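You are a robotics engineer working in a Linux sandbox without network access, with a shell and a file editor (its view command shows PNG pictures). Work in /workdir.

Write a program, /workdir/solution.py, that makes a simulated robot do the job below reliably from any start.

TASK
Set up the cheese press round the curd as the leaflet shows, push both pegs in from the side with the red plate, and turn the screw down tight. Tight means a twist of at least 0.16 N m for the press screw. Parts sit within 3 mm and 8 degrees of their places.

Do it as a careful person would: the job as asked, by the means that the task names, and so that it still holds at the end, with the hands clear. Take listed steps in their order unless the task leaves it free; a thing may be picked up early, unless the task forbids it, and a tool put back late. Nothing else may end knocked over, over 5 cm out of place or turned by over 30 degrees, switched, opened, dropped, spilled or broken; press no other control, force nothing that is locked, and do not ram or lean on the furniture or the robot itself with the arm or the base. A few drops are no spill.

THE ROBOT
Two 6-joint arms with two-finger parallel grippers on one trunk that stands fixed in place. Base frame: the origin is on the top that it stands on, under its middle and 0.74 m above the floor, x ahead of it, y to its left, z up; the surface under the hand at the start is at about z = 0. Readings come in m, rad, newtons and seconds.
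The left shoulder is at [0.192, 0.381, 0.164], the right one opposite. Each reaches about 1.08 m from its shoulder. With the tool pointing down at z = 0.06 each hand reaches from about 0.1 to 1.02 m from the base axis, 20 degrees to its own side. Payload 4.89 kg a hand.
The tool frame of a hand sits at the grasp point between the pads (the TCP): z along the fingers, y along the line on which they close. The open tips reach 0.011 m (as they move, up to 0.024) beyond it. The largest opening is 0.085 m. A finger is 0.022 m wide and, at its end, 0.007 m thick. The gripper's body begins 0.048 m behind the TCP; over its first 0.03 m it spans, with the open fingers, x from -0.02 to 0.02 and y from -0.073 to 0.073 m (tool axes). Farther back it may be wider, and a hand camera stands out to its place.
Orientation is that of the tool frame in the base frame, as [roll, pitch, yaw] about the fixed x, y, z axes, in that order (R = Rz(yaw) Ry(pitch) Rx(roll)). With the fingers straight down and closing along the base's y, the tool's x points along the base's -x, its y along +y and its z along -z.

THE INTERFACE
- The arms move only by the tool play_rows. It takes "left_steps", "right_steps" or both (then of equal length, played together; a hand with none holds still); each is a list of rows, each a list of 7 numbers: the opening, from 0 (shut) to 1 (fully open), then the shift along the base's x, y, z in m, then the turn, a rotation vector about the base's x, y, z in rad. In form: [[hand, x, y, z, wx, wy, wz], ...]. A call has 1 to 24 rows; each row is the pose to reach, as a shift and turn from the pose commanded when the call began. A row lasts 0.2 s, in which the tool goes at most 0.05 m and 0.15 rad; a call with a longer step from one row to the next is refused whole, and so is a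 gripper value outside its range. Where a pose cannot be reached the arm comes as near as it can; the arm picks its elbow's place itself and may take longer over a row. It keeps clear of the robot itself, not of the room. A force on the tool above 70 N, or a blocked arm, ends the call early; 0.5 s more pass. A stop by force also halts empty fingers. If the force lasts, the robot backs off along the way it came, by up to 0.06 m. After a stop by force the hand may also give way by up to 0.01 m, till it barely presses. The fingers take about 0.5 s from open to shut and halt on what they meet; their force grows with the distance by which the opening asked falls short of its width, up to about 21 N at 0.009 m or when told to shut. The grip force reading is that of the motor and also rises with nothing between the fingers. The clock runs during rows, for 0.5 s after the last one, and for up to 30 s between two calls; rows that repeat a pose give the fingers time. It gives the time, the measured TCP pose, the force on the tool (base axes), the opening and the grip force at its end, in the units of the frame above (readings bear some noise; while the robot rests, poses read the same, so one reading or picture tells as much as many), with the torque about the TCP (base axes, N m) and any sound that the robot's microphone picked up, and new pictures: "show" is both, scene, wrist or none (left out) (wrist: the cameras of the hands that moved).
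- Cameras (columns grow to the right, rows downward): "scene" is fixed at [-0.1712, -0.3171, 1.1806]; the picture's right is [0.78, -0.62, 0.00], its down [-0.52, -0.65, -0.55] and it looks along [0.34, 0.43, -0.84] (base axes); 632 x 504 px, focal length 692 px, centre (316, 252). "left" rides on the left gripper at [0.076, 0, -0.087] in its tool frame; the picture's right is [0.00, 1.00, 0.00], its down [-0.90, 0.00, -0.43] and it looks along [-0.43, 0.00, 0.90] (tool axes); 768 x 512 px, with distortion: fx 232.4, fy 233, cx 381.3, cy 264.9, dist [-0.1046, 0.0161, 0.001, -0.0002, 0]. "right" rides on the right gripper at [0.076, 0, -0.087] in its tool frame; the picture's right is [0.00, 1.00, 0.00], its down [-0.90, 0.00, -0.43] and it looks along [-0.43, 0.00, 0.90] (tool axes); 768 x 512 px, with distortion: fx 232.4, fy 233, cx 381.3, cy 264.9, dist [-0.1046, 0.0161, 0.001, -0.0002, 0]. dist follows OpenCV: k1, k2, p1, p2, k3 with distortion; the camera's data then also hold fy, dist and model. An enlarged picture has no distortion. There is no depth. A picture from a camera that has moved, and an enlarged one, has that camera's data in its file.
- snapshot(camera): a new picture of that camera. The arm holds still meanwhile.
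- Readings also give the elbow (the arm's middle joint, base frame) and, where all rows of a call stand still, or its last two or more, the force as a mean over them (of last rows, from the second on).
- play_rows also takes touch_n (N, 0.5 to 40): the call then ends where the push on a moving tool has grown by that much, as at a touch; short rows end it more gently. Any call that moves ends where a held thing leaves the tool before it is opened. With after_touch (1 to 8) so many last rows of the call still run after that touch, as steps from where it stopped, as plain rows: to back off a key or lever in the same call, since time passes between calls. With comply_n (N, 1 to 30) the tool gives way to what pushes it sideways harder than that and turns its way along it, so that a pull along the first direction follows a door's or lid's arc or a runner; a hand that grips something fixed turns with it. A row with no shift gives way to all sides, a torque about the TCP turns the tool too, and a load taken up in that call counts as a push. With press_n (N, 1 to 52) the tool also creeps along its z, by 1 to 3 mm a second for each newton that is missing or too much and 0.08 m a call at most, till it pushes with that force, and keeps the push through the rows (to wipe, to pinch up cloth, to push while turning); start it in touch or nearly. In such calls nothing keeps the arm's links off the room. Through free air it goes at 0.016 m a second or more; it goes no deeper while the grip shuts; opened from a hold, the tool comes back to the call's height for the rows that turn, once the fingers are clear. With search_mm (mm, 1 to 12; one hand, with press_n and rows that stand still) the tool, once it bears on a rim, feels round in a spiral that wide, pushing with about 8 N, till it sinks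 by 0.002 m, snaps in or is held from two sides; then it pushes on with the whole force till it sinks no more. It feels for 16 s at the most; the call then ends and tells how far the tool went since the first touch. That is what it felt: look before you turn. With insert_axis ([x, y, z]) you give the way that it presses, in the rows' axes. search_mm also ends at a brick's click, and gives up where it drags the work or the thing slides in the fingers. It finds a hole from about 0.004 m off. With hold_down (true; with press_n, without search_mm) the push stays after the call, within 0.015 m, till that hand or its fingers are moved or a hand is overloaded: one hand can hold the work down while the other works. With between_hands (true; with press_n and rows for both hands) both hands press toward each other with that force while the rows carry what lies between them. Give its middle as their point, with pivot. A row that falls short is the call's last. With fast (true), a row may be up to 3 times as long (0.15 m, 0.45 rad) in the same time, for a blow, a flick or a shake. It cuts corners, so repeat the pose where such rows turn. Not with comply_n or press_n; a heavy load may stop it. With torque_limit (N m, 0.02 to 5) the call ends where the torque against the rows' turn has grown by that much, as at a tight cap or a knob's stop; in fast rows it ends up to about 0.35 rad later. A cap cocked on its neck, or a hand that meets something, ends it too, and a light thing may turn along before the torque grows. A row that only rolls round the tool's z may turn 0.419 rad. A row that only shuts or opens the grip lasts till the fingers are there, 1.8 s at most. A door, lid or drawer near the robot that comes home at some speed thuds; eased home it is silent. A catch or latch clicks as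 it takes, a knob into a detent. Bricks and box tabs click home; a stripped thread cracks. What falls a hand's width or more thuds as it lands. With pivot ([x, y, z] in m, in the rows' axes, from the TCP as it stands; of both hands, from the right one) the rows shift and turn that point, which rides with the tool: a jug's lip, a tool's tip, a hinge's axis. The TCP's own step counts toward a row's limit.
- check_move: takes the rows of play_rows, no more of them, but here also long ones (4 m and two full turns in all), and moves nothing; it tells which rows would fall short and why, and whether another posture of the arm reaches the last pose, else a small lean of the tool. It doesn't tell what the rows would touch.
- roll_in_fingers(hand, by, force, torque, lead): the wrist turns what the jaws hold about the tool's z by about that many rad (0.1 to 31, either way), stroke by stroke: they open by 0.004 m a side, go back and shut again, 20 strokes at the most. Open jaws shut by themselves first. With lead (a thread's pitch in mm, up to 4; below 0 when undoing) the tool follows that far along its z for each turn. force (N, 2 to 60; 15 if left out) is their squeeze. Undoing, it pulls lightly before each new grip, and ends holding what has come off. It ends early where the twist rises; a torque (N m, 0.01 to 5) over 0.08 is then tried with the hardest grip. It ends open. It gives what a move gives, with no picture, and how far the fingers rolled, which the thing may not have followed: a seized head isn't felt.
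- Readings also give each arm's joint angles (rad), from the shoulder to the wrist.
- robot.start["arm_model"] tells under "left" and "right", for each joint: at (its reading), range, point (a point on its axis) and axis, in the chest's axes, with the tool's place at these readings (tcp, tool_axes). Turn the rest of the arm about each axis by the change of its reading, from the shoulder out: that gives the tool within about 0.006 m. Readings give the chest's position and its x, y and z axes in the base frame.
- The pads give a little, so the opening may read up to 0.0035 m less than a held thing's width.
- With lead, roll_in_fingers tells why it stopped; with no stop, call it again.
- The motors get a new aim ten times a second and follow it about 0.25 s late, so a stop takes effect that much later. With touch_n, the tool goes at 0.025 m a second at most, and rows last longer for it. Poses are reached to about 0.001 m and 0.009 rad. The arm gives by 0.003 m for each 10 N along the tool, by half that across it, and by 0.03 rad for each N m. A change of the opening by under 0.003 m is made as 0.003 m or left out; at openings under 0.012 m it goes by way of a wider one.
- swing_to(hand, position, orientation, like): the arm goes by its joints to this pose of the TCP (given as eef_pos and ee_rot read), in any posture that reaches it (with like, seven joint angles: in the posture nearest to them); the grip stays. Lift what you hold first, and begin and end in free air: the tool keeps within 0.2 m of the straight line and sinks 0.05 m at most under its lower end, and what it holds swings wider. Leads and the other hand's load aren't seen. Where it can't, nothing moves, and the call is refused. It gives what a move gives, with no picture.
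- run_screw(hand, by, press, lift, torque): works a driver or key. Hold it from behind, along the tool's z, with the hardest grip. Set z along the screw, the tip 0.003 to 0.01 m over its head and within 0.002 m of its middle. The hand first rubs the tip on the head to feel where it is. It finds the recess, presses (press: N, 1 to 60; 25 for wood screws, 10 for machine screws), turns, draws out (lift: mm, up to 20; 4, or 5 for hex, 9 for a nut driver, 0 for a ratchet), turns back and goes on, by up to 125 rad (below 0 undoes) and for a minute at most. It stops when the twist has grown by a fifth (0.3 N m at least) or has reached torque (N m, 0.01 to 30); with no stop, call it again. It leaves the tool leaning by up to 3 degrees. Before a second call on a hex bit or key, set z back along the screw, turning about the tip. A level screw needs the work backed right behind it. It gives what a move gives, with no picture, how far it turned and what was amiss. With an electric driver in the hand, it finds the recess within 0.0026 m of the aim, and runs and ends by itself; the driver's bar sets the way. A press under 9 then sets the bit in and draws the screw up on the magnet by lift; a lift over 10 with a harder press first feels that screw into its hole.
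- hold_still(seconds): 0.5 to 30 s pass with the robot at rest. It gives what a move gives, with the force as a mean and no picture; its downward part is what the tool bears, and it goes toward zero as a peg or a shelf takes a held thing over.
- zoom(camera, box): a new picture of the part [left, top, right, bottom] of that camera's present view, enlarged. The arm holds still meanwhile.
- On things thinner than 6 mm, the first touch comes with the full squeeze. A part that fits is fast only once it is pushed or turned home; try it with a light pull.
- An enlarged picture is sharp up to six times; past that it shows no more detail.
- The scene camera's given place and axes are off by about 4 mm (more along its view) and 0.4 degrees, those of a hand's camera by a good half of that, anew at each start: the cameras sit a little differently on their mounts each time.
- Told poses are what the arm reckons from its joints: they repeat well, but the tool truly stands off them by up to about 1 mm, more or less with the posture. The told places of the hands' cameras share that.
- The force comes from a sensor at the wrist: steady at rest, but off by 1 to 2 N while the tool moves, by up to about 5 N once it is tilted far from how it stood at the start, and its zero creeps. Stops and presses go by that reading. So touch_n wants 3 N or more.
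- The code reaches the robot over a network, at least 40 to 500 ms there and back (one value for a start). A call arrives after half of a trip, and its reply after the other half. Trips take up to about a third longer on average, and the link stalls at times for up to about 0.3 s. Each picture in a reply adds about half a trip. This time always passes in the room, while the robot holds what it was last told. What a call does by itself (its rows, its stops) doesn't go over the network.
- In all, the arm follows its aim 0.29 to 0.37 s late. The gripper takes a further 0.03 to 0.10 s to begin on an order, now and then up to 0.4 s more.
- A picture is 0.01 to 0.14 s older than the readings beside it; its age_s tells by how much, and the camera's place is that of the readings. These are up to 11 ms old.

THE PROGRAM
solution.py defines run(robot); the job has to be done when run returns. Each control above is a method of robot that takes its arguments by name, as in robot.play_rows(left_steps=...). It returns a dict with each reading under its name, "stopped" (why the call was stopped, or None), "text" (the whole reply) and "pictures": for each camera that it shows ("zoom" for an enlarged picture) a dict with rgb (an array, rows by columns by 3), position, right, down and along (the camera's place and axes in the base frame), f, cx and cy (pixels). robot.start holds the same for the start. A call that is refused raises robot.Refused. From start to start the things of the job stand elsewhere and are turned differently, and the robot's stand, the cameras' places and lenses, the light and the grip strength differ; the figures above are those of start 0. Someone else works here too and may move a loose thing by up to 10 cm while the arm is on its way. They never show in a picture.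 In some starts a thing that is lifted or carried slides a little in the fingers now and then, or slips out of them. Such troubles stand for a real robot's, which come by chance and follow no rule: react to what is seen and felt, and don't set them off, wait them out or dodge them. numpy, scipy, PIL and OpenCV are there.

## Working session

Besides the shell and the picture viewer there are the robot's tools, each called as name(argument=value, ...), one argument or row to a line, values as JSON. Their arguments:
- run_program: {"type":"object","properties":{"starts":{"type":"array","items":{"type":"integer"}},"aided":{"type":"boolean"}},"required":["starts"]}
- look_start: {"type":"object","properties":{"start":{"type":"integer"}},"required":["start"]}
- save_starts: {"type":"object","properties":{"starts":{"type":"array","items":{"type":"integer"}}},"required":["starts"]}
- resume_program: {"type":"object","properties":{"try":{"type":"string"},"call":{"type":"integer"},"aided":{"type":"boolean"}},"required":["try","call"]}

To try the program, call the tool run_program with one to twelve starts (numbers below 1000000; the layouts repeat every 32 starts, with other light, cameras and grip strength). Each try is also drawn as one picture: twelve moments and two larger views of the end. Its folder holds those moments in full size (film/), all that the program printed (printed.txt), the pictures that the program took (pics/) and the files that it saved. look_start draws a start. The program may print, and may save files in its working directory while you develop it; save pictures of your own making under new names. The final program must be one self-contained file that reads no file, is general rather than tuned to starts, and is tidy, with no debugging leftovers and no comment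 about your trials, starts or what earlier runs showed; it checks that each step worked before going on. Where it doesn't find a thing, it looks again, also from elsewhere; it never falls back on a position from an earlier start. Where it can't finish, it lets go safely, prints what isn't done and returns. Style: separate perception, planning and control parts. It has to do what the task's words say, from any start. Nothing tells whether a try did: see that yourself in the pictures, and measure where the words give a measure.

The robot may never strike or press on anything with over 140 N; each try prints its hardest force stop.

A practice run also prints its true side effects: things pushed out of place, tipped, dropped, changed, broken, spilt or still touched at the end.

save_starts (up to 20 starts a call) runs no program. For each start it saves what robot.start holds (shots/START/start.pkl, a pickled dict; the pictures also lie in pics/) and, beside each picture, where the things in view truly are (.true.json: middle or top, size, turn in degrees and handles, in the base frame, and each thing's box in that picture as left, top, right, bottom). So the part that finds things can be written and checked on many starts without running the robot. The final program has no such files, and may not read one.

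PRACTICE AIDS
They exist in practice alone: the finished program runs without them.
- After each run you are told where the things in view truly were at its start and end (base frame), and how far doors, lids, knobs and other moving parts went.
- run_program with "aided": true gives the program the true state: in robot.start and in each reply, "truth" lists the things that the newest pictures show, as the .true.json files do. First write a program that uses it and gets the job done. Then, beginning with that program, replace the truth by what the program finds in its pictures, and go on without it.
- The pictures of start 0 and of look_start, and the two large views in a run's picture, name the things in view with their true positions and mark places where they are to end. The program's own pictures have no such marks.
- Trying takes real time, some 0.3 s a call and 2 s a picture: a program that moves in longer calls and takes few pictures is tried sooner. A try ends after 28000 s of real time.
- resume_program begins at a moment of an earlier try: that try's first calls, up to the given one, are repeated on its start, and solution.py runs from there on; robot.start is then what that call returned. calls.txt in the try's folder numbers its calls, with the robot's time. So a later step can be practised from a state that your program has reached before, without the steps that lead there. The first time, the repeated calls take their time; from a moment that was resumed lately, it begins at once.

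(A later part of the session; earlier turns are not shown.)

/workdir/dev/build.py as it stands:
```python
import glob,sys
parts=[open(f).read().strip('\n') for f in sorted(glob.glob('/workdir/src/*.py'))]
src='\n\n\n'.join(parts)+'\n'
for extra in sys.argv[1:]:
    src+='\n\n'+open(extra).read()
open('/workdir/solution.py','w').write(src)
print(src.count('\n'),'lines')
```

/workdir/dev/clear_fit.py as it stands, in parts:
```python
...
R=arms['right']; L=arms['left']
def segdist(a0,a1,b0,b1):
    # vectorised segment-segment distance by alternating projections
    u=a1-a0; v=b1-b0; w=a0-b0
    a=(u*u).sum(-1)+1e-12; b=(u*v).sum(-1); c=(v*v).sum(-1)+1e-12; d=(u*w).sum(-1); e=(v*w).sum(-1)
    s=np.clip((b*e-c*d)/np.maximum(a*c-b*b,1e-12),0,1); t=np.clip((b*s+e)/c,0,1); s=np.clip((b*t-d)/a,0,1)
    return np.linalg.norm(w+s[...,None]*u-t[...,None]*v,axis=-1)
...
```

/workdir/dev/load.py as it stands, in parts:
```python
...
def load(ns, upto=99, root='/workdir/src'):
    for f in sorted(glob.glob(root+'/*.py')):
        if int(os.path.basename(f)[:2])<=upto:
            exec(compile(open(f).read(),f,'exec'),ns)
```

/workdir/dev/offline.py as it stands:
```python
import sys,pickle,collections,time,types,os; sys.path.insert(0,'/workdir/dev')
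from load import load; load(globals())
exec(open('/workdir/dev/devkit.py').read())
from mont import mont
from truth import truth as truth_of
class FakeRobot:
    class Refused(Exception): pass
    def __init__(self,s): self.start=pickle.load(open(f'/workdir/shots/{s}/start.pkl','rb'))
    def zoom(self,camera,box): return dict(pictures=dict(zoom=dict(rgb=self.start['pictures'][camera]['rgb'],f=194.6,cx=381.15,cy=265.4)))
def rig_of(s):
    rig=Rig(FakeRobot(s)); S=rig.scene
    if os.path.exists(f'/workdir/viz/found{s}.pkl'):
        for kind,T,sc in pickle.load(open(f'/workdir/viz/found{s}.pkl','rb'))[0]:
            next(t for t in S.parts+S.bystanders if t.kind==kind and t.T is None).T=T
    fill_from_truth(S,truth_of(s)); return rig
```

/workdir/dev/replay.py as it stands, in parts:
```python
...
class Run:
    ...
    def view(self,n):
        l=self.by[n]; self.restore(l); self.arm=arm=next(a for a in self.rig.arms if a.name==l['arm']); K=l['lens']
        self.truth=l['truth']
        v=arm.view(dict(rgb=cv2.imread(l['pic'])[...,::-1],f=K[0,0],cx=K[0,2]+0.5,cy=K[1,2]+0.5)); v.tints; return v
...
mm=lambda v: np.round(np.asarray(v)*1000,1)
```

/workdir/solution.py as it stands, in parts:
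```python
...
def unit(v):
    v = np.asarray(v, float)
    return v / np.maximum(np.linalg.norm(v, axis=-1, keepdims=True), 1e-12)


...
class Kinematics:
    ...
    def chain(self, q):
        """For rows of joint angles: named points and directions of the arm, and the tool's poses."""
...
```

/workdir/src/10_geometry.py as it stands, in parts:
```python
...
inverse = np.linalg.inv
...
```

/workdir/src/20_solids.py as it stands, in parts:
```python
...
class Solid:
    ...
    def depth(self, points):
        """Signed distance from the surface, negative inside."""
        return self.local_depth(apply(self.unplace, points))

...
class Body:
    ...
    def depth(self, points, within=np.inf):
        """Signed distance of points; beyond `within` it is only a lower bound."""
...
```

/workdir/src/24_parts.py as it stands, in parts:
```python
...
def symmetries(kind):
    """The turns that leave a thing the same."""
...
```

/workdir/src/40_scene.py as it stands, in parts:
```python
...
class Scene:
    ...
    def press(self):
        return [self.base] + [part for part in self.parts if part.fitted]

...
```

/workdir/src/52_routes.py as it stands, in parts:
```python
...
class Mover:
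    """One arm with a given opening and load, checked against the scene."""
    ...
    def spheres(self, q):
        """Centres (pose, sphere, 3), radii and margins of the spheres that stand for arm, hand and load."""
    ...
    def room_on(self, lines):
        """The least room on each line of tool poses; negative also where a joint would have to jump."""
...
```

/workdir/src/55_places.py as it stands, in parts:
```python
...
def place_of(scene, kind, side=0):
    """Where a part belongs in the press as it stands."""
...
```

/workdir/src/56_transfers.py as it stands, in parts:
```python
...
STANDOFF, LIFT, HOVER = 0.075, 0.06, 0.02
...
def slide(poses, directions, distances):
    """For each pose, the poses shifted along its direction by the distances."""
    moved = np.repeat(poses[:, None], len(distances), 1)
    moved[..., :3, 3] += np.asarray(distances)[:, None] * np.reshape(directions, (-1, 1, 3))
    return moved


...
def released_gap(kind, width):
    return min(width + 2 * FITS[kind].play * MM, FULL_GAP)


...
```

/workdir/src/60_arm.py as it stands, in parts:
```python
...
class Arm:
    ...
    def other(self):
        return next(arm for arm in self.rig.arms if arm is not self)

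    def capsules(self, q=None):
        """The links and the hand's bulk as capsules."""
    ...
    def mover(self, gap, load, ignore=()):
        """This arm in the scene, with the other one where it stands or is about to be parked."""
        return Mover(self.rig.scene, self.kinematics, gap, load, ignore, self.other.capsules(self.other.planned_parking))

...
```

```bash
cd /workdir && cat /tmp/e.py | head -60; cat > /tmp/a.py <<'E'
__name__='x'
exec(open('/workdir/dev/clear_fit.py').read())
S=[p for p in P if p[0]=='other' and 'other' in p[3]]
by=collections.defaultdict(list)
nm=['shoulder','upper','elbow','fore','wr1','wr2','wr3','body','links','pads','cam']
for p in S:
    m=Mover(rig.scene,R.kinematics,p[5]); c,r,mg=m.spheres(p[2]); caps=L.capsules(p[4])+rig.scene.stand[3:5]
    d=np.array([k.depth(c[0])-r-mg for k in caps]); j,i=np.unravel_index(d.argmin(),d.shape)
    by[round(p[4][0],1),(nm+['col','top'])[j],'link' if i<45 else 'hand'].append((d.min()*1000,p[6]*1000,p[7]*1000))
for k,v in sorted(by.items()): v=np.array(v); print(k,len(v),np.round(np.percentile(v[:,0],[0,10,50,90,100])),np.round(np.percentile(v[:,1],[0,50,100])),np.round(np.percentile(v[:,2],[0,50,100])))
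E
python /tmp/a.py
```

```text
exec(open('/workdir/dev/ed.py').read())
# geometry
sub('src/10_geometry.py','''def inverse(T):
    return pose(T[:3, :3].T, -T[:3, :3].T @ T[:3, 3])


''','')
sub('src/10_geometry.py','X, Y, Z = np.eye(3)\n','X, Y, Z = np.eye(3)\ninverse = np.linalg.inv\n')
sub('src/10_geometry.py','''def blend(A, B, t):''','''def close_to(A, B, length, angle):
    return distance(A, B) < length and np.linalg.norm(rotvec_between(A, B)) < angle


def blend(A, B, t):''')
sub('src/80_skills.py','''def close_to(A, B, length, angle):
    return distance(A, B) < length and np.linalg.norm(rotvec_between(A, B)) < angle


''','')
# screw model
sub('src/24_parts.py','''(0, 0), (5, 0), (5, 3), (5.9, 4), (5.9, 62), (0, 62)),
                   profile("black", (0, 62), (9.8, 62), (9.8, 72.5), (0, 72.5)),
                   Star(25.9 * MM, 72.5 * MM, 87.5 * MM, 2 * MM, 6, 2.4 * MM, "black")]''','''(0, 0), (4.8, 0), (4.8, 3), (5.45, 4), (5.45, 60.8), (0, 60.8)),
                   profile("black", (0, 60.8), (9.8, 60.8), (9.8, 72), (0, 72)),
                   Star(25.65 * MM, 72 * MM, 87.8 * MM, 2.4 * MM, 6, 2.45 * MM, "black")]''')
# camera
sub('src/30_camera.py','''    """How a camera truly sits on its mount, and the tint in which it shows the table."""

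    def __init__(self):
        self.correction = np.eye(4)
        self.doubt = np.array([2.5 * MM] * 3 + [0.004] * 3)
        self.samples = []
''','''    """A hand's camera: its lens, how it truly sits on its mount, and the tint in which it shows the table."""

    def __init__(self, picture):
        self.size = np.array(picture["rgb"].shape[1::-1])
        self.lens = np.array([[picture["f"], 0, picture["cx"]], [0, picture.get("fy", picture["f"]), picture["cy"]], [0, 0, 1]])
        self.distortion = np.array(picture.get("dist", np.zeros(5)), float)
        self.correction = np.eye(4)
        self.doubt = np.array([2.5 * MM] * 3 + [0.004] * 3)
        self.samples = []
        self.learn_table(picture["rgb"])

    def box_round(self, points):
        """The part of the plain picture to enlarge: round points in the mount's frame, or else all that is clear of the fingers."""
        low, high = self.size * [0.125, 0], self.size * [0.875, 0.75]
        if points is not None:
            points = np.maximum(apply(inverse(self.correction), points), [-np.inf, -np.inf, 0.01])
            pixels = cv2.projectPoints(points, np.zeros(3), np.zeros(3), self.lens, self.distortion)[0][:, 0]
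            low, high = np.clip([pixels.min(0), pixels.max(0)], 0, self.size)
        half = self.size * np.clip(((high - low) / self.size).max(), 1 / 6, 1) / 2
        middle = np.clip((low + high) / 2, half, self.size - half)
        return [int(round(v)) for v in (*(middle - half), *(middle + half))]
''')
sub('src/60_arm.py','''        self.camera = Camera()
        self.whole_picture = rig.robot.zoom(camera=name, box=[0, 0, *rig.picture_size(name)])["pictures"]["zoom"]
        self.camera.learn_table(self.whole_picture["rgb"])
        self.aim, self.opening, self.load = self.tool, FULL_GAP, None
''','''        self.camera = Camera(rig.state["pictures"][name])
        self.aim, self.opening = self.tool, FULL_GAP
        self.load, self.first_hold = None, None
(np.float64(-1.0), 'elbow', 'link') 16 [16. 25. 31. 36. 38.] [ 3.  7. 10.] [ 0. 17. 17.]
(np.float64(-1.0), 'shoulder', 'hand') 123 [-26. -12.   5.  15.  29.] [ 2.  5. 11.] [   0.    0. 1798.]
(np.float64(-1.0), 'shoulder', 'link') 39 [-12.   0.   6.  14.  18.] [2. 5. 9.] [   0.    0. 2164.]
(np.float64(-1.0), 'top', 'hand') 1 [17. 17. 17. 17. 17.] [6. 6. 6.] [0. 0. 0.]
(np.float64(-1.0), 'upper', 'hand') 48 [-27. -18.   1.  22.  34.] [ 3.  6. 11.] [   0.    0. 5864.]
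(np.float64(-1.0), 'upper', 'link') 111 [-19. -16.  -6.  15.  36.] [ 3.  5. 12.] [ 0.  0. 17.]
(np.float64(0.3), 'body', 'link') 1 [-13. -13. -13. -13. -13.] [6. 6. 6.] [0. 0. 0.]
(np.float64(0.3), 'cam', 'link') 36 [-22. -20. -15.  -8.  -4.] [ 4.  7. 11.] [ 0. 17. 17.]
(np.float64(0.3), 'links', 'link') 7 [-19. -18. -16. -15. -14.] [5. 6. 8.] [17. 17. 17.]
(np.float64(0.3), 'pads', 'hand') 7 [-49. -48. -21.   0.  24.] [4. 5. 9.] [   0.    0. 4695.]
(np.float64(0.3), 'pads', 'link') 67 [-36. -29. -16.   1.   4.] [ 3.  6. 11.] [ 0.  0. 17.]
(np.float64(0.3), 'shoulder', 'hand') 23 [-20.  -8.   2.  13.  18.] [ 4.  5. 10.] [ 0.  0. 17.]
(np.float64(0.3), 'shoulder', 'link') 16 [-16. -13.  -3.   3.  30.] [2. 5. 9.] [   0.    0. 1868.]
(np.float64(0.3), 'top', 'hand') 3 [ 3.  4.  7. 11. 13.] [ 3.  9. 11.] [ 0. 17. 17.]
(np.float64(0.3), 'top', 'link') 1 [15. 15. 15. 15. 15.] [11. 11. 11.] [17. 17. 17.]
(np.float64(0.3), 'upper', 'hand') 1 [-3. -3. -3. -3. -3.] [4. 4. 4.] [0. 0. 0.]
```

```bash
cd /workdir && cat > /tmp/a.py <<'E'
__name__='x'
exec(open('/workdir/dev/clear_fit.py').read())
from scipy.optimize import least_squares
S=[p for p in P if p[0]=='other' and 'other' in p[3]]; S=[p for p in S if p[7]<0.1]
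q=np.array([p[2] for p in S]); oq=np.array([p[4] for p in S]); gap=np.array([p[5] for p in S]); print(len(S),Counter(np.round(gap,2)))
def parts(k,q,p):
    c=k.chain(q); T=c['tool']; side=c['side']; B=k.base+0*side; wr,kn,link,tz,el=c['wrist'],c['knuckle'],c['link'],T[:,:3,2],c['elbow']
    tool=lambda *v: T[:,:3,:3]@np.array(v)+T[:,:3,3]; up=unit(el-B)
    return dict(col=(B-0.1*Z,B+p.ctop*Z,p.cr),sh=(B+p.s0*side,B+p.s1*side,p.sr),up=(B+p.uo0*side,el+p.uo1*side,p.ur),el=(el+p.e0*side,el+p.e1*side,p.er),
      fo=(el,wr,p.fr),w1=(wr+p.w1a*side,wr+p.w1b*side,p.w1r),w2=(kn+p.w2a*link,kn+p.w2b*link,p.w2r),w3=(kn+p.w3a*tz,kn+0.06*tz,p.w3r),
      body=(tool(0,0,p.bz0),tool(0,0,p.bz1),p.br),kn=(tool(0,-p.ky,p.kz),tool(0,p.ky,p.kz),p.kr),
      f1=(tool(0,p.fy,-0.04),tool(0,p.fy,p.fz),p.fir),f2=(tool(0,-p.fy,-0.04),tool(0,-p.fy,p.fz),p.fir),cam=(tool(p.cx,0,p.cz),tool(p.cx,0.001,p.cz),p.camr))
p0=dict(ctop=0.02,cr=0.07,s0=0.038,s1=0.158,sr=0.07,uo0=0.138,uo1=0.138,ur=0.06,e0=0.02,e1=0.15,er=0.07,fr=0.05,w1a=0,w1b=0.127,w1r=0.05,w2a=-0.11,w2b=0.01,w2r=0.05,w3a=-0.02,w3r=0.05,
  bz0=-0.14,bz1=-0.09,br=0.055,ky=0.06,kz=-0.06,kr=0.03,fy=0.045,fz=0,fir=0.02,cx=0.08,cz=-0.1,camr=0.03)
names=list(p0); v0=np.array(list(p0.values()))
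def model(v):
    p=types.SimpleNamespace(**dict(zip(names,v))); A=parts(R.kinematics,q,p); B=parts(L.kinematics,oq,p)
    D={(i,j):segdist(*m[:2],*b[:2])-m[2]-b[2] for i,m in A.items() for j,b in B.items() if i not in ('col','sh','up')}
    return list(D),np.array(list(D.values()))
r=least_squares(lambda v: np.concatenate([model(v)[1].min(0)*1000,(v-v0)*40]),v0,loss='soft_l1',f_scale=3,max_nfev=40)
print({k:round(x*1000) for k,x in zip(names,r.x)})
keys,M=model(r.x); w=M.argmin(0); d=M.min(0)*1000
for i,k in enumerate(keys):
    s=(w==i)
    if s.sum(): print(k,s.sum(),np.round(np.percentile(d[s],[0,10,50,90,100]),1))
E
python /tmp/a.py; ls runs/031_start0; grep -n "probe" -A40 solution.py | tail -70
```

```text
495 Counter({np.float64(0.09): 495})
{'ctop': 14, 'cr': 86, 's0': 37, 's1': 141, 'sr': 86, 'uo0': 184, 'uo1': 84, 'ur': 49, 'e0': 20, 'e1': 123, 'er': 130, 'fr': 61, 'w1a': 0, 'w1b': 129, 'w1r': 50, 'w2a': -139, 'w2b': 12, 'w2r': 39, 'w3a': -32, 'w3r': 40, 'bz0': -100, 'bz1': -100, 'br': 53, 'ky': 51, 'kz': -58, 'kr': 21, 'fy': 47, 'fz': -1, 'fir': 15, 'cx': 90, 'cz': -91, 'camr': 10}
('fo', 'f2') 20 [-4.6 -2.5 -0.4  4.2  6. ]
('w1', 'sh') 1 [2.5 2.5 2.5 2.5 2.5]
('w1', 'up') 14 [-19.3 -10.5  -1.7   7.1  11.3]
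('w1', 'el') 15 [-5.  -2.6  0.2  3.3  5.7]
('w1', 'body') 18 [-9.6 -3.6  0.9  3.3  5.1]
('w1', 'kn') 2 [-2.1 -1.2  2.1  5.5  6.3]
('w1', 'f1') 3 [-1.7 -1.1  1.6  1.8  1.9]
('w1', 'f2') 8 [-5.  -4.6 -1.3  1.7  2.6]
('w2', 'sh') 21 [-16.   -9.8   2.    7.9  19.2]
('w2', 'up') 38 [-11.9  -6.4  -0.3   3.    6.6]
('w2', 'el') 4 [-12.2 -10.9  -4.7   1.7   3.1]
('w2', 'body') 20 [-11.3  -7.4   0.7   5.6   6.3]
('w2', 'kn') 2 [-10.   -9.1  -5.5  -2.   -1.1]
('w2', 'f1') 4 [-4.8 -3.7 -1.2 -0.6 -0.3]
('w2', 'f2') 10 [-6.1 -2.5  0.8  4.2  5.7]
('w3', 'sh') 18 [-11.   -9.3   0.3   7.6   9.6]
('w3', 'up') 27 [-14.8  -9.2  -0.2   7.   13. ]
('w3', 'el') 33 [-14.4  -5.9   0.5   6.    7.6]
('w3', 'body') 9 [-8.9 -3.9  0.6  5.5  8.3]
('w3', 'kn') 3 [0.9 2.1 6.6 6.6 6.7]
('w3', 'f1') 3 [-8.8 -7.8 -3.8 -0.9 -0.2]
('w3', 'f2') 10 [-4.7 -3.7 -0.1  2.4  3.6]
('w3', 'cam') 1 [3.8 3.8 3.8 3.8 3.8]
('body', 'col') 2 [-2.  -1.4  0.6  2.6  3.1]
('body', 'sh') 48 [-14.   -8.7   0.1   4.8  19.5]
('body', 'up') 23 [-10.1  -8.5  -1.9   8.6  11.7]
('body', 'f1') 1 [0.9 0.9 0.9 0.9 0.9]
('body', 'f2') 4 [-10.3  -9.7  -8.   -2.6  -0.6]
('kn', 'col') 1 [-7.3 -7.3 -7.3 -7.3 -7.3]
('kn', 'sh') 33 [-17.8  -6.7   0.1   5.3   9.2]
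('kn', 'up') 16 [-6.5 -4.6  0.7  5.1  8.3]
('f1', 'col') 1 [3.5 3.5 3.5 3.5 3.5]
('f1', 'sh') 6 [-12.3  -8.1   4.5  11.4  13.5]
('f1', 'up') 16 [-3.3 -2.2  1.4  6.6  9.8]
('f2', 'sh') 6 [-9.4 -7.1 -3.9  3.7  4.5]
('f2', 'up') 9 [-12.7  -9.2   4.2  13.6  16.9]
('cam', 'col') 2 [-0.6 -0.5 -0.   0.4  0.6]
('cam', 'sh') 22 [-7.8 -7.  -1.   5.7  6.3]
('cam', 'up') 21 [-15.9  -9.5   0.8   5.2  11.6]
calls.txt
film
film.png
pics
printed.txt
probes.pkl
solution.py
839-        corrected += step[6 * len(guesses):]
840-        for camera, change in zip(cameras, step[6 * len(guesses):].reshape(-1, 6)):
841-            camera.correction = camera.correction @ shift(change[:3]) @ turn(change[3:])
842-    return guesses
843-
844-
845-def colour_votes(kind, T, view, scenery):
846-    """For the points of a thing's surface that a view should show: their colours, and how well the view agrees."""
847-    points, normals, colours = skin_of(kind)
848-    points, normals = apply(T, points), normals @ T[:3, :3].T
849-    pixels = view.project(points)
850-    shown = view.shows(pixels) & (np.sum(normals * unit(view.eye - points), 1) > 0.25) & colours.astype(bool)
851-    shown[shown] = ~hidden(points[shown] + MM * normals[shown], view.eye, [(BODIES[kind], T)] + scenery + view.screens)
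852-    columns, rows = np.round(pixels[shown]).astype(int).T
853-    tints, colours = view.tints[rows, columns], colours[shown]
854-    votes = np.zeros(len(colours))
855-    for colour in set(colours):
856-        votes[colours == colour] = likeness(tints[colours == colour], colour)
857-    return colours, votes
858-
859-
860-def colour_match(kind, T, views, scenery):
861-    """The share of a thing's surface that has the right colour in the views."""
862-    votes = np.concatenate([colour_votes(kind, T, view, scenery)[1] for view in views])
863-    return votes.sum() / (len(votes) + 2)
864-
865-
866-# ======================================================================================
867-# Perception: finding things on the table
868-# ======================================================================================
869-
870-Sighting = namedtuple("Sighting", "kind T score support", defaults=(0.0, 0.0))
871-
872-# A sighting with a score over SURE needs no second thought; one under DOUBTFUL is not believed.
873-SURE, DOUBTFUL = 0.75, 0.5
874-
875-
876-def silhouette(view, sighting, grow=2):
--
2652:    def probe(arm, via, b, tag):
2653-        k = arm.kinematics; a = k.to_polar(arm.joints)
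2654-        lead = a + np.linspace(0, 1, 11)[1:, None] * (via - a)
2655-        def at(ts): return k.from_polar(np.vstack([lead, via + np.array(ts)[:, None] * (b - via)]))
2656-        ts = np.linspace(0, 1, 200); ok = np.cumprod(~np.isnan(at(ts)).any(1))[10:]
2657-        if ok.sum() < 30: return
2658-        ts = np.linspace(0, ts[ok.sum() - 1], 15)[1:]
2659-        try:
2660-            n, why, *_ = first_bad(arm, at(ts), 1.0)
2661-            if n is None: out.append((tag, arm.name, at(ts)[-1], 'ok', arm.other.joints, arm.gap)); return
2662-            if n < 11 or 'meet' not in why: return
2663-            step = ts[1] - ts[0]; ts = np.linspace(max(ts[n - 11] - 0.6 * step, 0), ts[n - 10], 14)
2664-            n, why, sm, sr = first_bad(arm, at(ts), 1.0)
2665-            if n and n > 10: out.append((tag, arm.name, at(ts)[n - 1], why, arm.other.joints, arm.gap, sm, sr))
2666-        except robot.Refused as e: print('refused', e)
2667-    for a in rig.arms: goto(a, -1.0, 0.33, 0.42, 0, 0, 0)
2668-    goto(R, -0.3, 0.4, 0.3, 0, 0, 0)
2669-    for i in range(900):
2670-        if i == 700: R.grip(0.02)
2671-        p = np.array([rng.uniform(-0.6, 0.3), 0.36, rng.uniform(0.05, 0.36), rng.normal(0, 0.45) * (i > 150), rng.normal(0, 0.35) * (i > 150), rng.uniform(-2.7, 2.7)])
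2672:        b = p.copy(); b[1] = -0.05; probe(R, p, b, 'own')
2673-    R.grip(FULL_GAP); goto(R, 0.6, 0.4, 0.3, 0, 0, 0)
2674-    for pan in (-1.9, -1.0, 0.3):
2675-        goto(L, pan, 0.2 if pan > 0 else 0.33, 0.45, 0, 0, 0)
2676-        for i in range(260):
2677-            p = np.array([0.5, rng.uniform(0.45, 0.74), rng.uniform(0.05, 0.36), rng.normal(0, 0.35), rng.normal(0, 0.3), rng.uniform(-2.7, 2.7)])
2678-            b = p.copy(); b[0] = 1.7
2679-            if i % 2: p[0] = b[0] = rng.uniform(1.1, 1.5); b[1] = 0.78; p[1] = 0.45; p[2] = b[2] = rng.uniform(0.05, 0.2)
2680:            probe(R, p, b, 'other')
2681-        goto(L, -1.0, 0.33, 0.42, 0, 0, 0)
2682:    pickle.dump(out, open('probes.pkl', 'wb')); print(Counter((o[0], o[3]) for o in out))
```

```bash
cd /workdir
grep -an "TROUBLE" -B14 runs/029_start0/log.txt | head -60 | cut -c1-170; echo; grep -an "can't be brought" -B12 runs/029_start1/log.txt | head -40 | cut -c1-170;  echo; grep -an "can't be brought\|sit right" -B12 runs/029_start5/log.txt | head -70 | cut -c1-170
```

```text
31-[112 233s c74]     held drainer 0.74 d[ 0.   0.1 -0.1] r[-1. -6. -0.] e[ 0.5  0.  -0.3]
32-[112 233s c75]     refit base 0.81 v2 d[0. 0. 0.] r0 e[-0.5 -0.3 -0.7]
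33-[113 233s c78]     relocate_press True
34-[113 233s c78]     refit dish 0.92 v2 d[-0.  -0.  -0.1] r0 e[ 0.6  0.3 -0.3]
35-[115 241s c78]     go touch 4 -> True off[-0.  -0.1  7.2] F[-0.3 -0.6  0.2] gap 75.7
36-[115 241s c78]   pushed drainer [0.2 0.1 4.4]
37-[119 246s c78]     refit drainer 0.89 v1 d[-0.4 -0.1 -0.1] r3 e[ 0.1  0.2 -0.4]
38-[119 246s c78]   seat drainer True [0.1 0.5 2.1]
39-[119 246s c79] == curd curd left cost 1.37 g0.00 w56/74 tilt 0 side 0 at [0.514 0.612 0.019] park -1.0
40-[122 252s c79]     refit curd 0.91 v1 d[ 0.8 -0.9 -0.6] r0 e[0.2 0.3 0. ]
41-[124 253s c79]     refit curd 0.88 v1 d[-0.3 -0.1 -0.4] r0 e[-0.1  0.2 -0.4]
42-[126 257s c79]     go touch 5 -> False off[0.1 0.4 0.2] F[-0.3 -0.9  0. ] gap 73.9
43-[127 259s c79]     grip gap 52.4 f1.5
44-[130 262s c80]     held curd 0.72 d[ 1.1 -0.2 -0.9] r[-0. -8. -2.] e[-0.4 -1.   0.7]
45:[130 262s c80] TROUBLE the curd can't be brought to its place as it is held
46-[131 262s c80]     held curd 0.72 d[ 1.  -0.2 -0.9] r[-0. -8. -2.] e[-0.4 -1.   0.7]
47:[131 262s c80] TROUBLE the curd can't be brought to its place as it is held
--
76-[188 370s c88]     refit drainer 0.57 v2 d[-0.  0. -0.] r0 e[ 0.4  0.4 -0.5]
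77-[191 372s c89]     held hoop 0.44 d[ 0.1  0.1 -0. ] r[-0. -1. -0.] e[0.2 0.4 0.6]
78-[191 372s c89]     refit base 0.86 v2 d[-0.5 -0.1  0. ] r0 e[-0.5 -0.2 -0.5]
79-[191 372s c89]     refit drainer 0.58 v2 d[ 0.2  0.  -0. ] r0 e[ 0.1  0.3 -0.5]
80-[193 380s c89]     go touch 4 -> True off[0.5 0.  7.9] F[-0.5  0.   0.2] gap 66.9
81-[193 380s c89]   pushed hoop [0.9 0.5 3.4]
82-[197 385s c89]     refit hoop 0.63 v1 d[-0.1  0.4  0.5] r7 e[-0.5  0.9  0.8]
83-[197 385s c89]   seat hoop True [1.4 0.7 9.1]
84-[197 385s c90] == follower follower left cost 1.17 g0.35 w22/40 tilt 20 side 0 at [0.118 0.296 0.017] park -1.0
85-[200 392s c90]     refit follower 0.88 v1 d[ 0.6 -0.2 -0.6] r1 e[ 0.7  0.7 -0.9]
86-[202 393s c90]     refit follower 0.87 v1 d[-0.2  0.2 -0.2] r1 e[ 0.4  0.9 -1.1]
87-[204 397s c90]     go touch 5 -> False off[ 0.3 -2.9  7.2] F[-0.5 -0.3 -0.2] gap 40.0
88-[205 398s c90]     grip gap 22.0 f21.2
89-[207 401s c90]   SHORT [ -0.4  -0.6 -38.3] [ 0.65 -0.69  2.73  1.83  1.84  2.25]
90:[207 401s c90] TROUBLE the left arm was stopped: it fell short of its way
91-[208 402s c90]   SHORT [  0.2  -0.2 -74.2] [ 0.65 -0.69  2.73  1.82  1.84  2.25]
92:[208 402s c90] TROUBLE the left arm was stopped: it fell short of its way
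93-[209 403s c90]   SHORT [ -0.1   0.  -75.1] [ 0.65 -0.69  2.73  1.82  1.84  2.25]
94:[209 403s c90] TROUBLE the left arm was stopped: it fell short of its way
95-[210 404s c90]   SHORT [  0.   0. -75.] [ 0.65 -0.69  2.73  1.82  1.84  2.25]
96:[210 404s c90] TROUBLE the left arm was stopped: it fell short of its way
97-[211 404s c90]   SHORT [  0.   0. -75.] [ 0.65 -0.69  2.73  1.82  1.84  2.25]
98:[211 404s c90] TROUBLE the left arm was stopped: it fell short of its way
99-[212 405s c90]   SHORT [  0.   0. -75.] [ 0.65 -0.69  2.73  1.82  1.84  2.25]
100:[212 405s c90] TROUBLE the left arm was stopped: it fell short of its way
101-[213 406s c90]   SHORT [  0.   0. -75.] [ 0.65 -0.69  2.73  1.82  1.84  2.25]
102:[213 406s c90] TROUBLE the left arm was stopped: it fell short of its way
103-[214 407s c90]   SHORT [  0.   0. -75.] [ 0.65 -0.69  2.73  1.82  1.84  2.25]
104:[214 407s c90] TROUBLE the left arm was stopped: it fell short of its way
105-[215 408s c90]   SHORT [  0.1   0.  -75. ] [ 0.65 -0.69  2.73  1.82  1.84  2.25]
106:[215 408s c90] TROUBLE the left arm was stopped: it fell short of its way

16-[90 226s c72]     held dish 0.77 d[ 0.9 -1.7  1.6] r[32. -8. -5.] e[-0.2 -0.5 -0.1]
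17-[90 226s c72]     refit base 0.88 v2 d[0.  0.  0.4] r0 e[ 0.3 -0.6 -0. ]
18-[92 230s c72]     go touch 4 -> True off[-0.5 -0.7  6.9] F[-0.2 -0.2  0.9] gap 3.4
19-[92 230s c72]   pushed dish [-0.1  0.8  3.5]
20-[96 235s c72]     refit dish 0.81 v1 d[0.4 0.1 0.1] r8 e[0.1 0.1 0.6]
21-[96 235s c72]   seat dish True [0.1 0.5 5.8]
22-[96 235s c74] == drainer drainer left cost 2.61 g0.86 w76/85 tilt 15 side 0 at [0.222 0.345 0.01 ] park -1.0
23-[99 242s c74]     refit drainer 0.85 v1 d[ 0.5  0.2 -0.6] r2 e[ 0.7 -0.3  0.1]
24-[101 244s c74]     refit drainer 0.87 v1 d[-0.1 -0.3 -0. ] r2 e[ 0.6 -0.6  0.1]
25-[103 249s c74]     go touch 5 -> False off[-0.4  0.1 -0.3] F[-0.6  0.3 -0.3] gap 85.1
26-[104 250s c74]     grip gap 76.0 f27.1
27-[107 254s c74]     held drainer 0.85 d[ 0.3 -0.3  0.5] r[-4. -2. -6.] e[-0.   0.2  0. ]
28:[107 254s c74] TROUBLE the drainer can't be brought to its place as it is held
29-[109 258s c74]     held drainer 0.85 d[ 0.3 -0.3  0.5] r[-4. -2. -7.] e[ 0.5 -0.4 -0.1]
30:[109 258s c74] TROUBLE the drainer can't be brought to its place as it is held

45-[120 256s c101]     refit base 0.86 v2 d[ 0.3 -0.  -0. ] r2 e[-0.  -0.3  0.1]
46-[120 256s c102]     refit dish 0.90 v2 d[-0.1  0.1 -0.1] r0 e[-0.3 -0.1  0.4]
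47-[122 260s c102]     go touch 4 -> True off[-0.1  0.   7.2] F[ 2.8 -0.4 -0.4] gap 75.1
48-[122 260s c102]   pushed drainer [0.2 0.1 3.5]
49-[126 265s c102]     refit drainer 0.73 v1 d[-0.4 -0.2 -0.1] r1 e[ 0.2 -0.2  0.3]
50-[126 265s c102]   seat drainer True [0.1 0.5 4.2]
51-[126 265s c104] == curd curd left cost 1.46 g0.00 w56/74 tilt 0 side 0 at [0.316 0.297 0.019] park -1.0
52-[129 274s c104]     refit curd 0.87 v1 d[-0.3 -0.3 -0.3] r0 e[-0.4 -0.5  0.3]
53-[131 276s c104]     refit curd 0.81 v1 d[-0.3  0.2 -0.2] r0 e[-0.7 -0.4  0.1]
54-[133 280s c104]     go touch 5 -> False off[ 0.  -0.2  0.3] F[-0.2  0.3  0.6] gap 74.4
55-[134 281s c104]     grip gap 52.0 f1.4
56-[137 284s c105]     held curd 0.64 d[ 1.6 -0.1 -1.1] r[ 0. -7.  0.] e[-1.4  0.4  1.6]
57:[137 284s c105] TROUBLE the curd can't be brought to its place as it is held
58-[138 284s c105]     held curd 0.64 d[ 1.6 -0.1 -1.1] r[-0. -7.  1.] e[-1.4  0.4  1.5]
59:[138 284s c105] TROUBLE the curd can't be brought to its place as it is held
--
93-[194 376s c114]     held curd 0.83 d[0.2 0.  0.9] r[ 0. 50.  3.] e[-3.3  3.5  1.9]
94-[194 376s c115]     refit base 0.91 v2 d[ 0.  -0.1  0.1] r0 e[-0.2  0.1  0. ]
95-[194 376s c115]     refit drainer 0.60 v2 d[-0.  0. -0.] r0 e[-0.1 -0.1 -0.4]
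96-[198 380s c115]     held curd 0.77 d[-0.2  0.   0.1] r[ -1. -31.   2.] e[-2.8  3.   1.1]
97-[198 380s c115]     refit base 0.94 v2 d[ 0.1 -0.1  0.2] r1 e[-0.1  0.   0.2]
98-[198 380s c115]     refit drainer 0.73 v2 d[-0.1 -0.  -0. ] r0 e[ 0.  -0.2 -0.2]
99-[201 382s c116]     held curd 0.78 d[-0.2  0.   0.1] r[ -1. -29.   2.] e[-3.1  3.5  1.2]
100-[201 382s c116]     refit base 0.92 v2 d[-0.4  0.2 -0.3] r2 e[-0.4  0.2 -0. ]
101-[201 382s c116]     refit drainer 0.63 v2 d[ 0. -0. -0.] r0 e[-0.3 -0.  -0.5]
102-[203 386s c116]   pushed curd [1.3 0.1 2.5]
103-[207 390s c116]     refit curd 0.92 v1 d[ 1.6 -1.7 -0.5] r0 e[0.3 0.2 0.4]
104-[207 390s c116]   seat curd False [0.8 2.4 2.8]
105:[207 390s c116] TROUBLE the curd does not seem to sit right
```

```bash
cd /workdir && python dev/build.py && cat dev/why.py; cat > /tmp/a.py <<'E'
exec(open('/workdir/dev/replay.py').read())
for name,n in (('029_start0',130),('029_start1',107),('029_start5',137)):
    R=Run(name); v=R.view(n); arm=R.arm; S=R.rig.scene; kind=arm.load.thing.kind; place=place_of(S,kind,0)
    print(name,kind,'other q',np.round(arm.other.joints,2),'gap',arm.gap,'load',np.round(arm.load.T,3).tolist())
    turns=symmetries(kind); tools=place.T@turns@inverse(arm.load.T)
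    opened=arm.mover(released_gap(kind,arm.gap),None,[arm.load.thing])
    print(' open',mm(opened.room_on(slide(tools,-tools[:,:3,2],np.linspace(0,STANDOFF,6))))[:24:3])
    print(' in',mm(arm.mover(arm.gap,None,[arm.load.thing]).room_on(slide(tools,-place.way,np.linspace(0,place.entry,5))))[:24:3])
    print(' hov',mm(arm.mover(arm.gap,arm.load).room_on(slide(tools,-place.way,[place.entry+HOVER])))[:24:3])
    print(' tz',np.round(tools[:,2,2],2)[:24:3])
    for t in S.press(): print('  ',t.kind,mm(t.T[:3,3]))
E
python /tmp/a.py
```

```text
2639 lines
exec(open('/workdir/dev/offline.py').read())
def setq(arm,q):
    a=np.array(arm.rig.state[arm.name+'_joint angles'],float); a[Kinematics.JOINTS]=q; arm.rig.state[arm.name+'_joint angles']=a
def draw_top(S,c,r=0.17,px=420):
    im=np.full((px,px,3),255,np.uint8); P=lambda p:((np.asarray(p)[...,:2]-c[:2])/r*px/2+px/2)[...,::-1].astype(np.int32)
    if S.clutter is not None:
        g=np.stack(np.meshgrid(np.linspace(-r,r,px)+c[0],np.linspace(-r,r,px)+c[1],[0.004],indexing='ij'),-1).reshape(-1,3)
        im[(ndimage.map_coordinates(S.clutter,((g-S.LOW)/S.CELL).T,order=1,mode='nearest')<0).reshape(px,px)]=(200,230,200)
    for t in S.known():
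        for so in t.body.solids: cv2.polylines(im,[cv2.convexHull(P(apply(t.T,so.hull)))],True,(0,0,0),1)
        cv2.putText(im,t.kind,tuple(map(int,P(t.middle))),0,0.4,(255,0,0))
    for b in ((0.06,0.42),(0.06,-0.42)): cv2.circle(im,tuple(map(int,P(b))),int(0.078/r*px/2),(0,0,255))
    return im
def blame(m,T):
    q=m.kinematics.solve(T[None])
    if np.isnan(q).any(): return -1,'ik'
    c,r,mg=m.spheres(q); room=m.room(q,8)[0]; need=r+mg; best=(9,'')
    for t in m.scene.known(m.ignore):
        d=t.body.depth(apply(inverse(t.T),c[0]))-need; i=np.argmin(d); best=min(best,(d[i],f'{t.kind}#{i-45}r{r[i]*1000:.0f}'))
    d=8*(c[0,:,2]-need); i=np.argmin(d); best=min(best,(d[i],f'floor#{i-45}'))
    return room,(best[1] if abs(best[0]-room)<1e-3 else 'robot/clutter')
if __name__=='__main__':
  ims=[]
  for spec in sys.argv[1:]:
    s,want=spec.split(','); rig=rig_of(int(s)); S=rig.scene
    for arm in rig.arms: setq(arm,arm.parking())
    for kind in KIT[1:]:
        things=[t for t in S.parts if t.kind==kind and not t.fitted and t.T is not None]; places=open_places(S,kind)
        if kind==want:
            for th in things:
                if plan_transfer(rig.arms,[th],places): continue
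                res=[]
                for arm in rig.arms:
                    for g in grasps_for(kind):
                        T=th.T
                        if kind not in FOLDS and abs(T[2,2])<0.9: T=frame(T[:3,3],T[:3,2],Z)
                        tools=T@symmetries(kind)@g.T; tools=tools[(tools[:,2,2]<-0.35)&(np.abs(tools[:,2,1])<0.4)]
                        for tl in tools:
                            m=arm.mover(g.gap,None,[th]); w=min([blame(m,tl@shift(0,0,-b)) for b in (0,0.03,0.075)]+[blame(arm.mover(g.width,None,[th]),tl)])
                            res.append((round(w[0]*1000,1),w[1],arm.name,round(g.cost,2)))
                print(s,kind,np.round(th.middle,3),*sorted(res,reverse=True)[:5]); ims.append(draw_top(S,th.middle))
            break
        th=things[0]; th.T=places[0].T; th.fitted=True; th.side=places[0].side
  mont(ims,'/workdir/viz/a.png',4,1)
029_start0 curd other q [-1.   -0.15  1.72  1.57  1.57  0.  ] gap 0.0519 load [[-0.257, -0.966, 0.001, 0.0], [-0.966, 0.257, -0.004, 0.0], [0.004, -0.002, -1.0, 0.036], [0.0, 0.0, 0.0, 1.0]]
 open [2.3 2.3 2.3 2.3 2.3 2.3 2.3 2.3]
 in [0.7 0.7 0.7 0.7 0.7 0.7 0.7 0.7]
 hov [26.7 26.7 26.7 26.7 26.7 26.7 26.7 26.7]
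 tz [-1. -1. -1. -1. -1. -1. -1. -1.]
   base [ 3.607e+02  3.097e+02 -1.000e-01]
   dish [361.6 309.3  35.7]
   drainer [361.1 309.2  39.5]
029_start1 drainer other q [-1.   -0.14  1.72  1.57  1.57 -0.  ] gap 0.076 load [[-0.837, 0.482, 0.258, -0.004], [0.498, 0.867, -0.006, 0.0], [-0.227, 0.123, -0.966, 0.023], [0.0, 0.0, 0.0, 1.0]]
 open [0.3 0.3 0.3 0.3 0.3 0.3 0.3 0.3]
 in [1.3 1.3 1.3 1.3 1.3 1.3 1.3 1.3]
 hov [18.1 18.1 18.1 18.1 18.1 18.1 18.1 18.1]
 tz [-0.97 -0.97 -0.97 -0.97 -0.97 -0.97 -0.97 -0.97]
   base [376.3  30.5   0.6]
   dish [376.1  30.1  36.6]
029_start5 curd other q [-1.   -0.15  1.72  1.57  1.57 -0.  ] gap 0.0516 load [[-1.0, 0.005, 0.003, -0.0], [0.005, 1.0, 0.006, 0.0], [-0.003, 0.006, -1.0, 0.036], [0.0, 0.0, 0.0, 1.0]]
 open [2.3 2.3 2.3 2.3 2.3 2.3 2.3 2.3]
 in [0.7 0.7 0.7 0.7 0.7 0.7 0.7 0.7]
 hov [26.7 26.7 26.7 26.7 26.7 26.7 26.7 26.7]
 tz [-1. -1. -1. -1. -1. -1. -1. -1.]
   base [ 414.2 -100.2    0.7]
   dish [ 414.7 -100.1   36.4]
   drainer [ 414.2 -100.2   40.2]
```

```bash
cd /workdir && sed -n 57,140p runs/029_start5/log.txt | cut -c1-150; grep -n "def fit_held" -A32 src/34_finder.py
```

```text
[137 284s c105] TROUBLE the curd can't be brought to its place as it is held
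[138 284s c105]     held curd 0.64 d[ 1.6 -0.1 -1.1] r[-0. -7.  1.] e[-1.4  0.4  1.5]
[138 284s c105] TROUBLE the curd can't be brought to its place as it is held
[138 284s c105] -- set_aside 
[140 291s c105]     go touch 4 -> False off[0.1 0.  0.6] F[-0.4  0.7 -0.2] gap 51.6
[144 300s c105] -- look_again [0.28 0.32 0.02]
[152 320s c106]     refit saucer 0.66 v3 d[-1.1 -0.4  1. ] r6 
[152 320s c109] == curd curd left cost 1.92 g0.35 w56/74 tilt 20 side 0 at [0.282 0.32  0.019] park -1.0
[155 329s c109]     refit curd 0.81 v1 d[ 0.1  0.3 -0.3] r0 e[-0.1 -0.4  0.3]
[157 331s c109]     refit curd 0.90 v1 d[-0.1  0.  -0. ] r0 e[-0.2 -0.4  0.3]
[159 335s c109]     go touch 5 -> False off[ 0.5  0.2 -0.1] F[1.1 2.  0.6] gap 73.6
[160 335s c109]   STOP play_rows stopped in row 3 (left hand): the held thing left the tool; the commanded pose is now the measured one
[161 336s c109]   STOP play_rows stopped in row 3 (left hand): the held thing left the tool; the commanded pose is now the measured one
[162 339s c109]     grip gap 52.0 f1.4
[165 342s c109]     held curd 0.84 d[1.2 0.1 4.5] r[  1. -52.   9.] e[-2.9 -0.9  1.2]
[170 355s c110]     held curd 0.77 d[-0.3  0.   1. ] r[ -0. -10.   2.] e[-2.9  2.8  1.6]
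[170 355s c110]     refit base 0.93 v2 d[-0.2  0.4 -0.1] r2 e[-0.2  0.1  0. ]
[170 355s c110]     refit drainer 0.65 v2 d[-0.1 -0.3 -0.1] r0 e[-0.1 -0.2  0. ]
[173 357s c110]     held curd 0.72 d[0.1 0.  0.9] r[ 0. 45.  3.] e[-3.4  3.1  1.1]
[173 357s c111]     refit base 0.92 v2 d[ 0.  -0.2 -0.1] r0 e[-0.2 -0.1 -0. ]
[173 357s c111]     refit drainer 0.58 v2 d[-0.   0.1 -0.1] r0 e[-0.1 -0.3 -0.2]
[177 361s c111]     held curd 0.72 d[-0.3  0.   1. ] r[-1. -6.  3.] e[-2.6  3.4  1.4]
[177 361s c112]     refit base 0.94 v2 d[0.  0.1 0.1] r1 e[-0.2  0.   0.1]
[177 361s c112]     refit drainer 0.73 v2 d[ 0.1 -0.  -0.1] r0 e[-0.  -0.2 -0.1]
[180 363s c112]     held curd 0.77 d[0.1 0.  0.9] r[ 0. 46.  3.] e[-3.5  3.2  1.3]
[180 363s c112]     refit base 0.91 v2 d[ 0.1  0.1 -0.1] r0 e[-0.1  0.2  0. ]
[180 363s c112]     refit drainer 0.60 v2 d[-0.  -0.  -0.1] r0 e[ 0.  -0.1 -0.3]
[184 367s c113]     held curd 0.75 d[-0.3  0.   1. ] r[-1. -7.  3.] e[-2.5  2.6  1.4]
[184 367s c113]     refit base 0.94 v2 d[ 0.1 -0.2 -0.1] r1 e[-0.1 -0.  -0.1]
[184 367s c113]     refit drainer 0.74 v2 d[-0.  0. -0.] r0 e[ 0.  -0.2 -0.4]
[187 370s c113]     held curd 0.84 d[0.1 0.  0.9] r[ 0. 48.  4.] e[-3.5  3.6  1.9]
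[187 370s c114]     refit base 0.92 v2 d[-0.2  0.   0.2] r1 e[-0.3  0.   0.1]
[187 370s c114]     refit drainer 0.60 v2 d[ 0.  0. -0.] r0 e[-0.1 -0.2 -0.2]
[191 374s c114]     held curd 0.80 d[-0.3  0.   1. ] r[-1. -7.  2.] e[-3.2  3.1  0.9]
[191 374s c114]     refit base 0.94 v2 d[ 0.   0.2 -0.2] r1 e[-0.2  0.2 -0.1]
[191 374s c114]     refit drainer 0.71 v2 d[ 0.  -0.1 -0. ] r0 e[-0.1 -0.1 -0.5]
[194 376s c114]     held curd 0.83 d[0.2 0.  0.9] r[ 0. 50.  3.] e[-3.3  3.5  1.9]
[194 376s c115]     refit base 0.91 v2 d[ 0.  -0.1  0.1] r0 e[-0.2  0.1  0. ]
[194 376s c115]     refit drainer 0.60 v2 d[-0.  0. -0.] r0 e[-0.1 -0.1 -0.4]
[198 380s c115]     held curd 0.77 d[-0.2  0.   0.1] r[ -1. -31.   2.] e[-2.8  3.   1.1]
[198 380s c115]     refit base 0.94 v2 d[ 0.1 -0.1  0.2] r1 e[-0.1  0.   0.2]
[198 380s c115]     refit drainer 0.73 v2 d[-0.1 -0.  -0. ] r0 e[ 0.  -0.2 -0.2]
[201 382s c116]     held curd 0.78 d[-0.2  0.   0.1] r[ -1. -29.   2.] e[-3.1  3.5  1.2]
[201 382s c116]     refit base 0.92 v2 d[-0.4  0.2 -0.3] r2 e[-0.4  0.2 -0. ]
[201 382s c116]     refit drainer 0.63 v2 d[ 0. -0. -0.] r0 e[-0.3 -0.  -0.5]
[203 386s c116]   pushed curd [1.3 0.1 2.5]
[207 390s c116]     refit curd 0.92 v1 d[ 1.6 -1.7 -0.5] r0 e[0.3 0.2 0.4]
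[207 390s c116]   seat curd False [0.8 2.4 2.8]
[207 390s c116] TROUBLE the curd does not seem to sit right
[209 399s c116] -- look_again [ 0.415 -0.102  0.063]
[223 442s c118]     refit curd 0.63 v4 d[-0.6 -0.2  0.7] r1 e[-0.3 -0.   1.1]
[223 442s c119]   seat curd False [0.7 1.9 3.8]
[223 442s c123] == curd curd right cost 2.36 g0.00 w56/74 tilt 0 side 0 at [ 0.415 -0.102  0.064] park -1.0
[227 458s c124]     refit curd 0.81 v1 d[ 0.3  0.3 -0.8] r1 e[0.  0.2 0.3]
[229 459s c124]     refit curd 0.68 v1 d[0. 0. 0.] r0 e[0.  0.2 0.3]
[230 459s c124] |     found
[230 459s c124]     relocate True
[232 464s c124]     go touch 5 -> False off[ 0.2 -0.1 -0.1] F[-0.8  0.6  0.3] gap 73.6
[233 466s c124]     grip gap 52.0 f1.7
[236 469s c125]     held curd 0.70 d[-0.2 -0.1  0.4] r[  0. -11.   1.] e[-0.8  0.   0. ]
[239 473s c126]     held curd 0.64 d[-0.  -0.   0.4] r[ 1. -8. -1.] e[-0.7 -0.3 -0.4]
[239 473s c126]     refit base 0.84 v2 d[0. 0. 0.] r0 e[-0.8 -0.5  0.8]
[240 473s c131]     relocate_press True
[240 473s c131]     refit drainer 0.80 v2 d[ 0.6  0.5 -0. ] r0 e[ 0.3  0.2 -0.9]
[243 480s c132]     held curd 0.55 d[0.5 0.  0. ] r[  0. -22.  -0.] e[-1.1  0.   0.4]
[243 480s c132]     refit base 0.87 v2 d[-0.1 -0.1 -0.2] r2 e[-0.6 -0.1 -0.6]
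[243 480s c133]     refit drainer 0.76 v2 d[-0. -0.  0.] r0 e[ 0.1  0.1 -1.1]
[245 485s c133]   pushed curd [1.4 0.1 4.7]
[249 490s c133]     refit curd 0.83 v1 d[ 0.5  0.3 -0.1] r1 e[-0.3 -0.5  0.2]
[249 490s c133]   seat curd True [1.3 0.7 5.5]
[249 490s c133] == hoop hoop right cost 0.83 g0.00 w67/85 tilt 0 side 0 at [0.436 0.109 0.027] park -1.0
[252 494s c133]     refit hoop 0.85 v1 d[ 0.9  0.4 -0.7] r0 e[-0.2 -0.2  0.6]
[254 496s c134]     refit hoop 0.82 v1 d[-0.3 -0.  -0.3] r2 e[-0.4 -0.2  0.3]
[256 500s c134]     go touch 5 -> False off[-0.3  0.1 -0.1] F[-0.7  0.7  0.4] gap 84.8
[257 501s c134]     grip gap 66.0 f27.2
[260 504s c134]     held hoop 0.83 d[-0.1  0.2  0.7] r[-6. -1. -0.] e[-0.4 -0.4 -0.2]
[263 507s c135]     held hoop 0.51 d[0.3 0.3 0.1] r[-7. -0. -0.] e[-0.6  0.1  0.8]
[263 507s c135]     refit base 0.85 v2 d[-0.1 -0.4  0.2] r0 e[-0.7 -0.5 -0.4]
[263 507s c135]     refit drainer 0.62 v2 d[-0.   0.1 -0.1] r0 e[-0.  -0.2 -0.9]
[266 510s c136]     held hoop 0.39 d[0.3 0.3 0.2] r[-7.  4. -0.] e[-0.9  0.1  0.9]
[266 510s c137]     refit base 0.87 v2 d[-0.1  0.5 -0. ] r0 e[-0.8  0.  -0.4]
[266 510s c137]     refit drainer 0.64 v2 d[ 0.1 -0.1 -0. ] r0 e[ 0.   0.2 -1. ]
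[268 518s c137]     go touch 4 -> True off[0.8 0.  8.8] F[-0.6  0.8  1.2] gap 66.0
[269 519s c137]     go touch 7 -> True off[0.4 0.3 8.7] F[-0.4  1.2  1.2] gap 66.0
163:def fit_held(kind, T, tool, gap, views, scenery):
164-    """Fits a part that was held at the pose T; it may since have slid or swung between the fingers."""
165-    pads = tool @ shift(0, 0, 0.01)
166-    doubt = np.array([2 * MM, 0.5 * MM, MM, 0.008, 0.04, 0.02])
167-    squeeze = tool @ np.diag([1, max(gap / CURD_WIDTH, 0.8) if kind == "curd" else 1, 1, 1]) @ inverse(tool)
168-
169-    def fit(start, loose=1.0, spans=(4 * MM, 2 * MM, MM)):
170-        sighting = judge(kind, Guess(BODIES[kind], squeeze @ start, loose * doubt, pads), views, scenery, spans)
171-        P = inverse(squeeze) @ sighting.T
172-        return sighting._replace(T=frame(P[:3, 3], P[:3, 2], P[:3, 0]))
173-
174-    best = fit(T)
175-    if kind == "screw":
176-        best = best_of([best] + [fit(T @ tipped(degrees, Z)) for degrees in (15, 30, 45)])
177-    if best.score < SURE:
178-        slides = [shift(MM * np.array(v)) for v in ((0, 0, 0), (0, 0, 6), (0, 0, 13), (7, 0, 0), (-7, 0, 0))]
179-        swings = [turn(Y, angle) for angle in (0.07, -0.07, 0.16, -0.16, 0.3, -0.3)]
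180-        other = best_of(fit(pads @ slip @ inverse(pads) @ T, 3.0, (7 * MM, 3 * MM)) for slip in slides + swings)
181-        best = unless_bettered(best, [fit(other.T)], 0.05)
182-    return best
183-
184-
185-def polish(sighting, views, scenery):
186-    """The best fit among a sighting and the poses that look much like it, propped-up ones included."""
187-    kind, best = sighting.kind, sighting
188-    views = nearest_views(views, kind, sighting.T, scenery)
189-    turns = {"post": (90, 45, 135) if sighting.T[2, 2] > 0.9 else (90,), "screw": (20, 40)}.get(kind, ())
190-    for degrees in turns:
191-        T = sighting.T @ tipped(degrees, Z)
192-        best = best_of([best, settle(kind, T, views, scenery)])
193-    propped = settle(kind, best.T, views, scenery, give=12)
194-    if propped.score > best.score + 0.06 and lowest_point(kind, propped.T) > -3 * MM:
195-        best = propped
```

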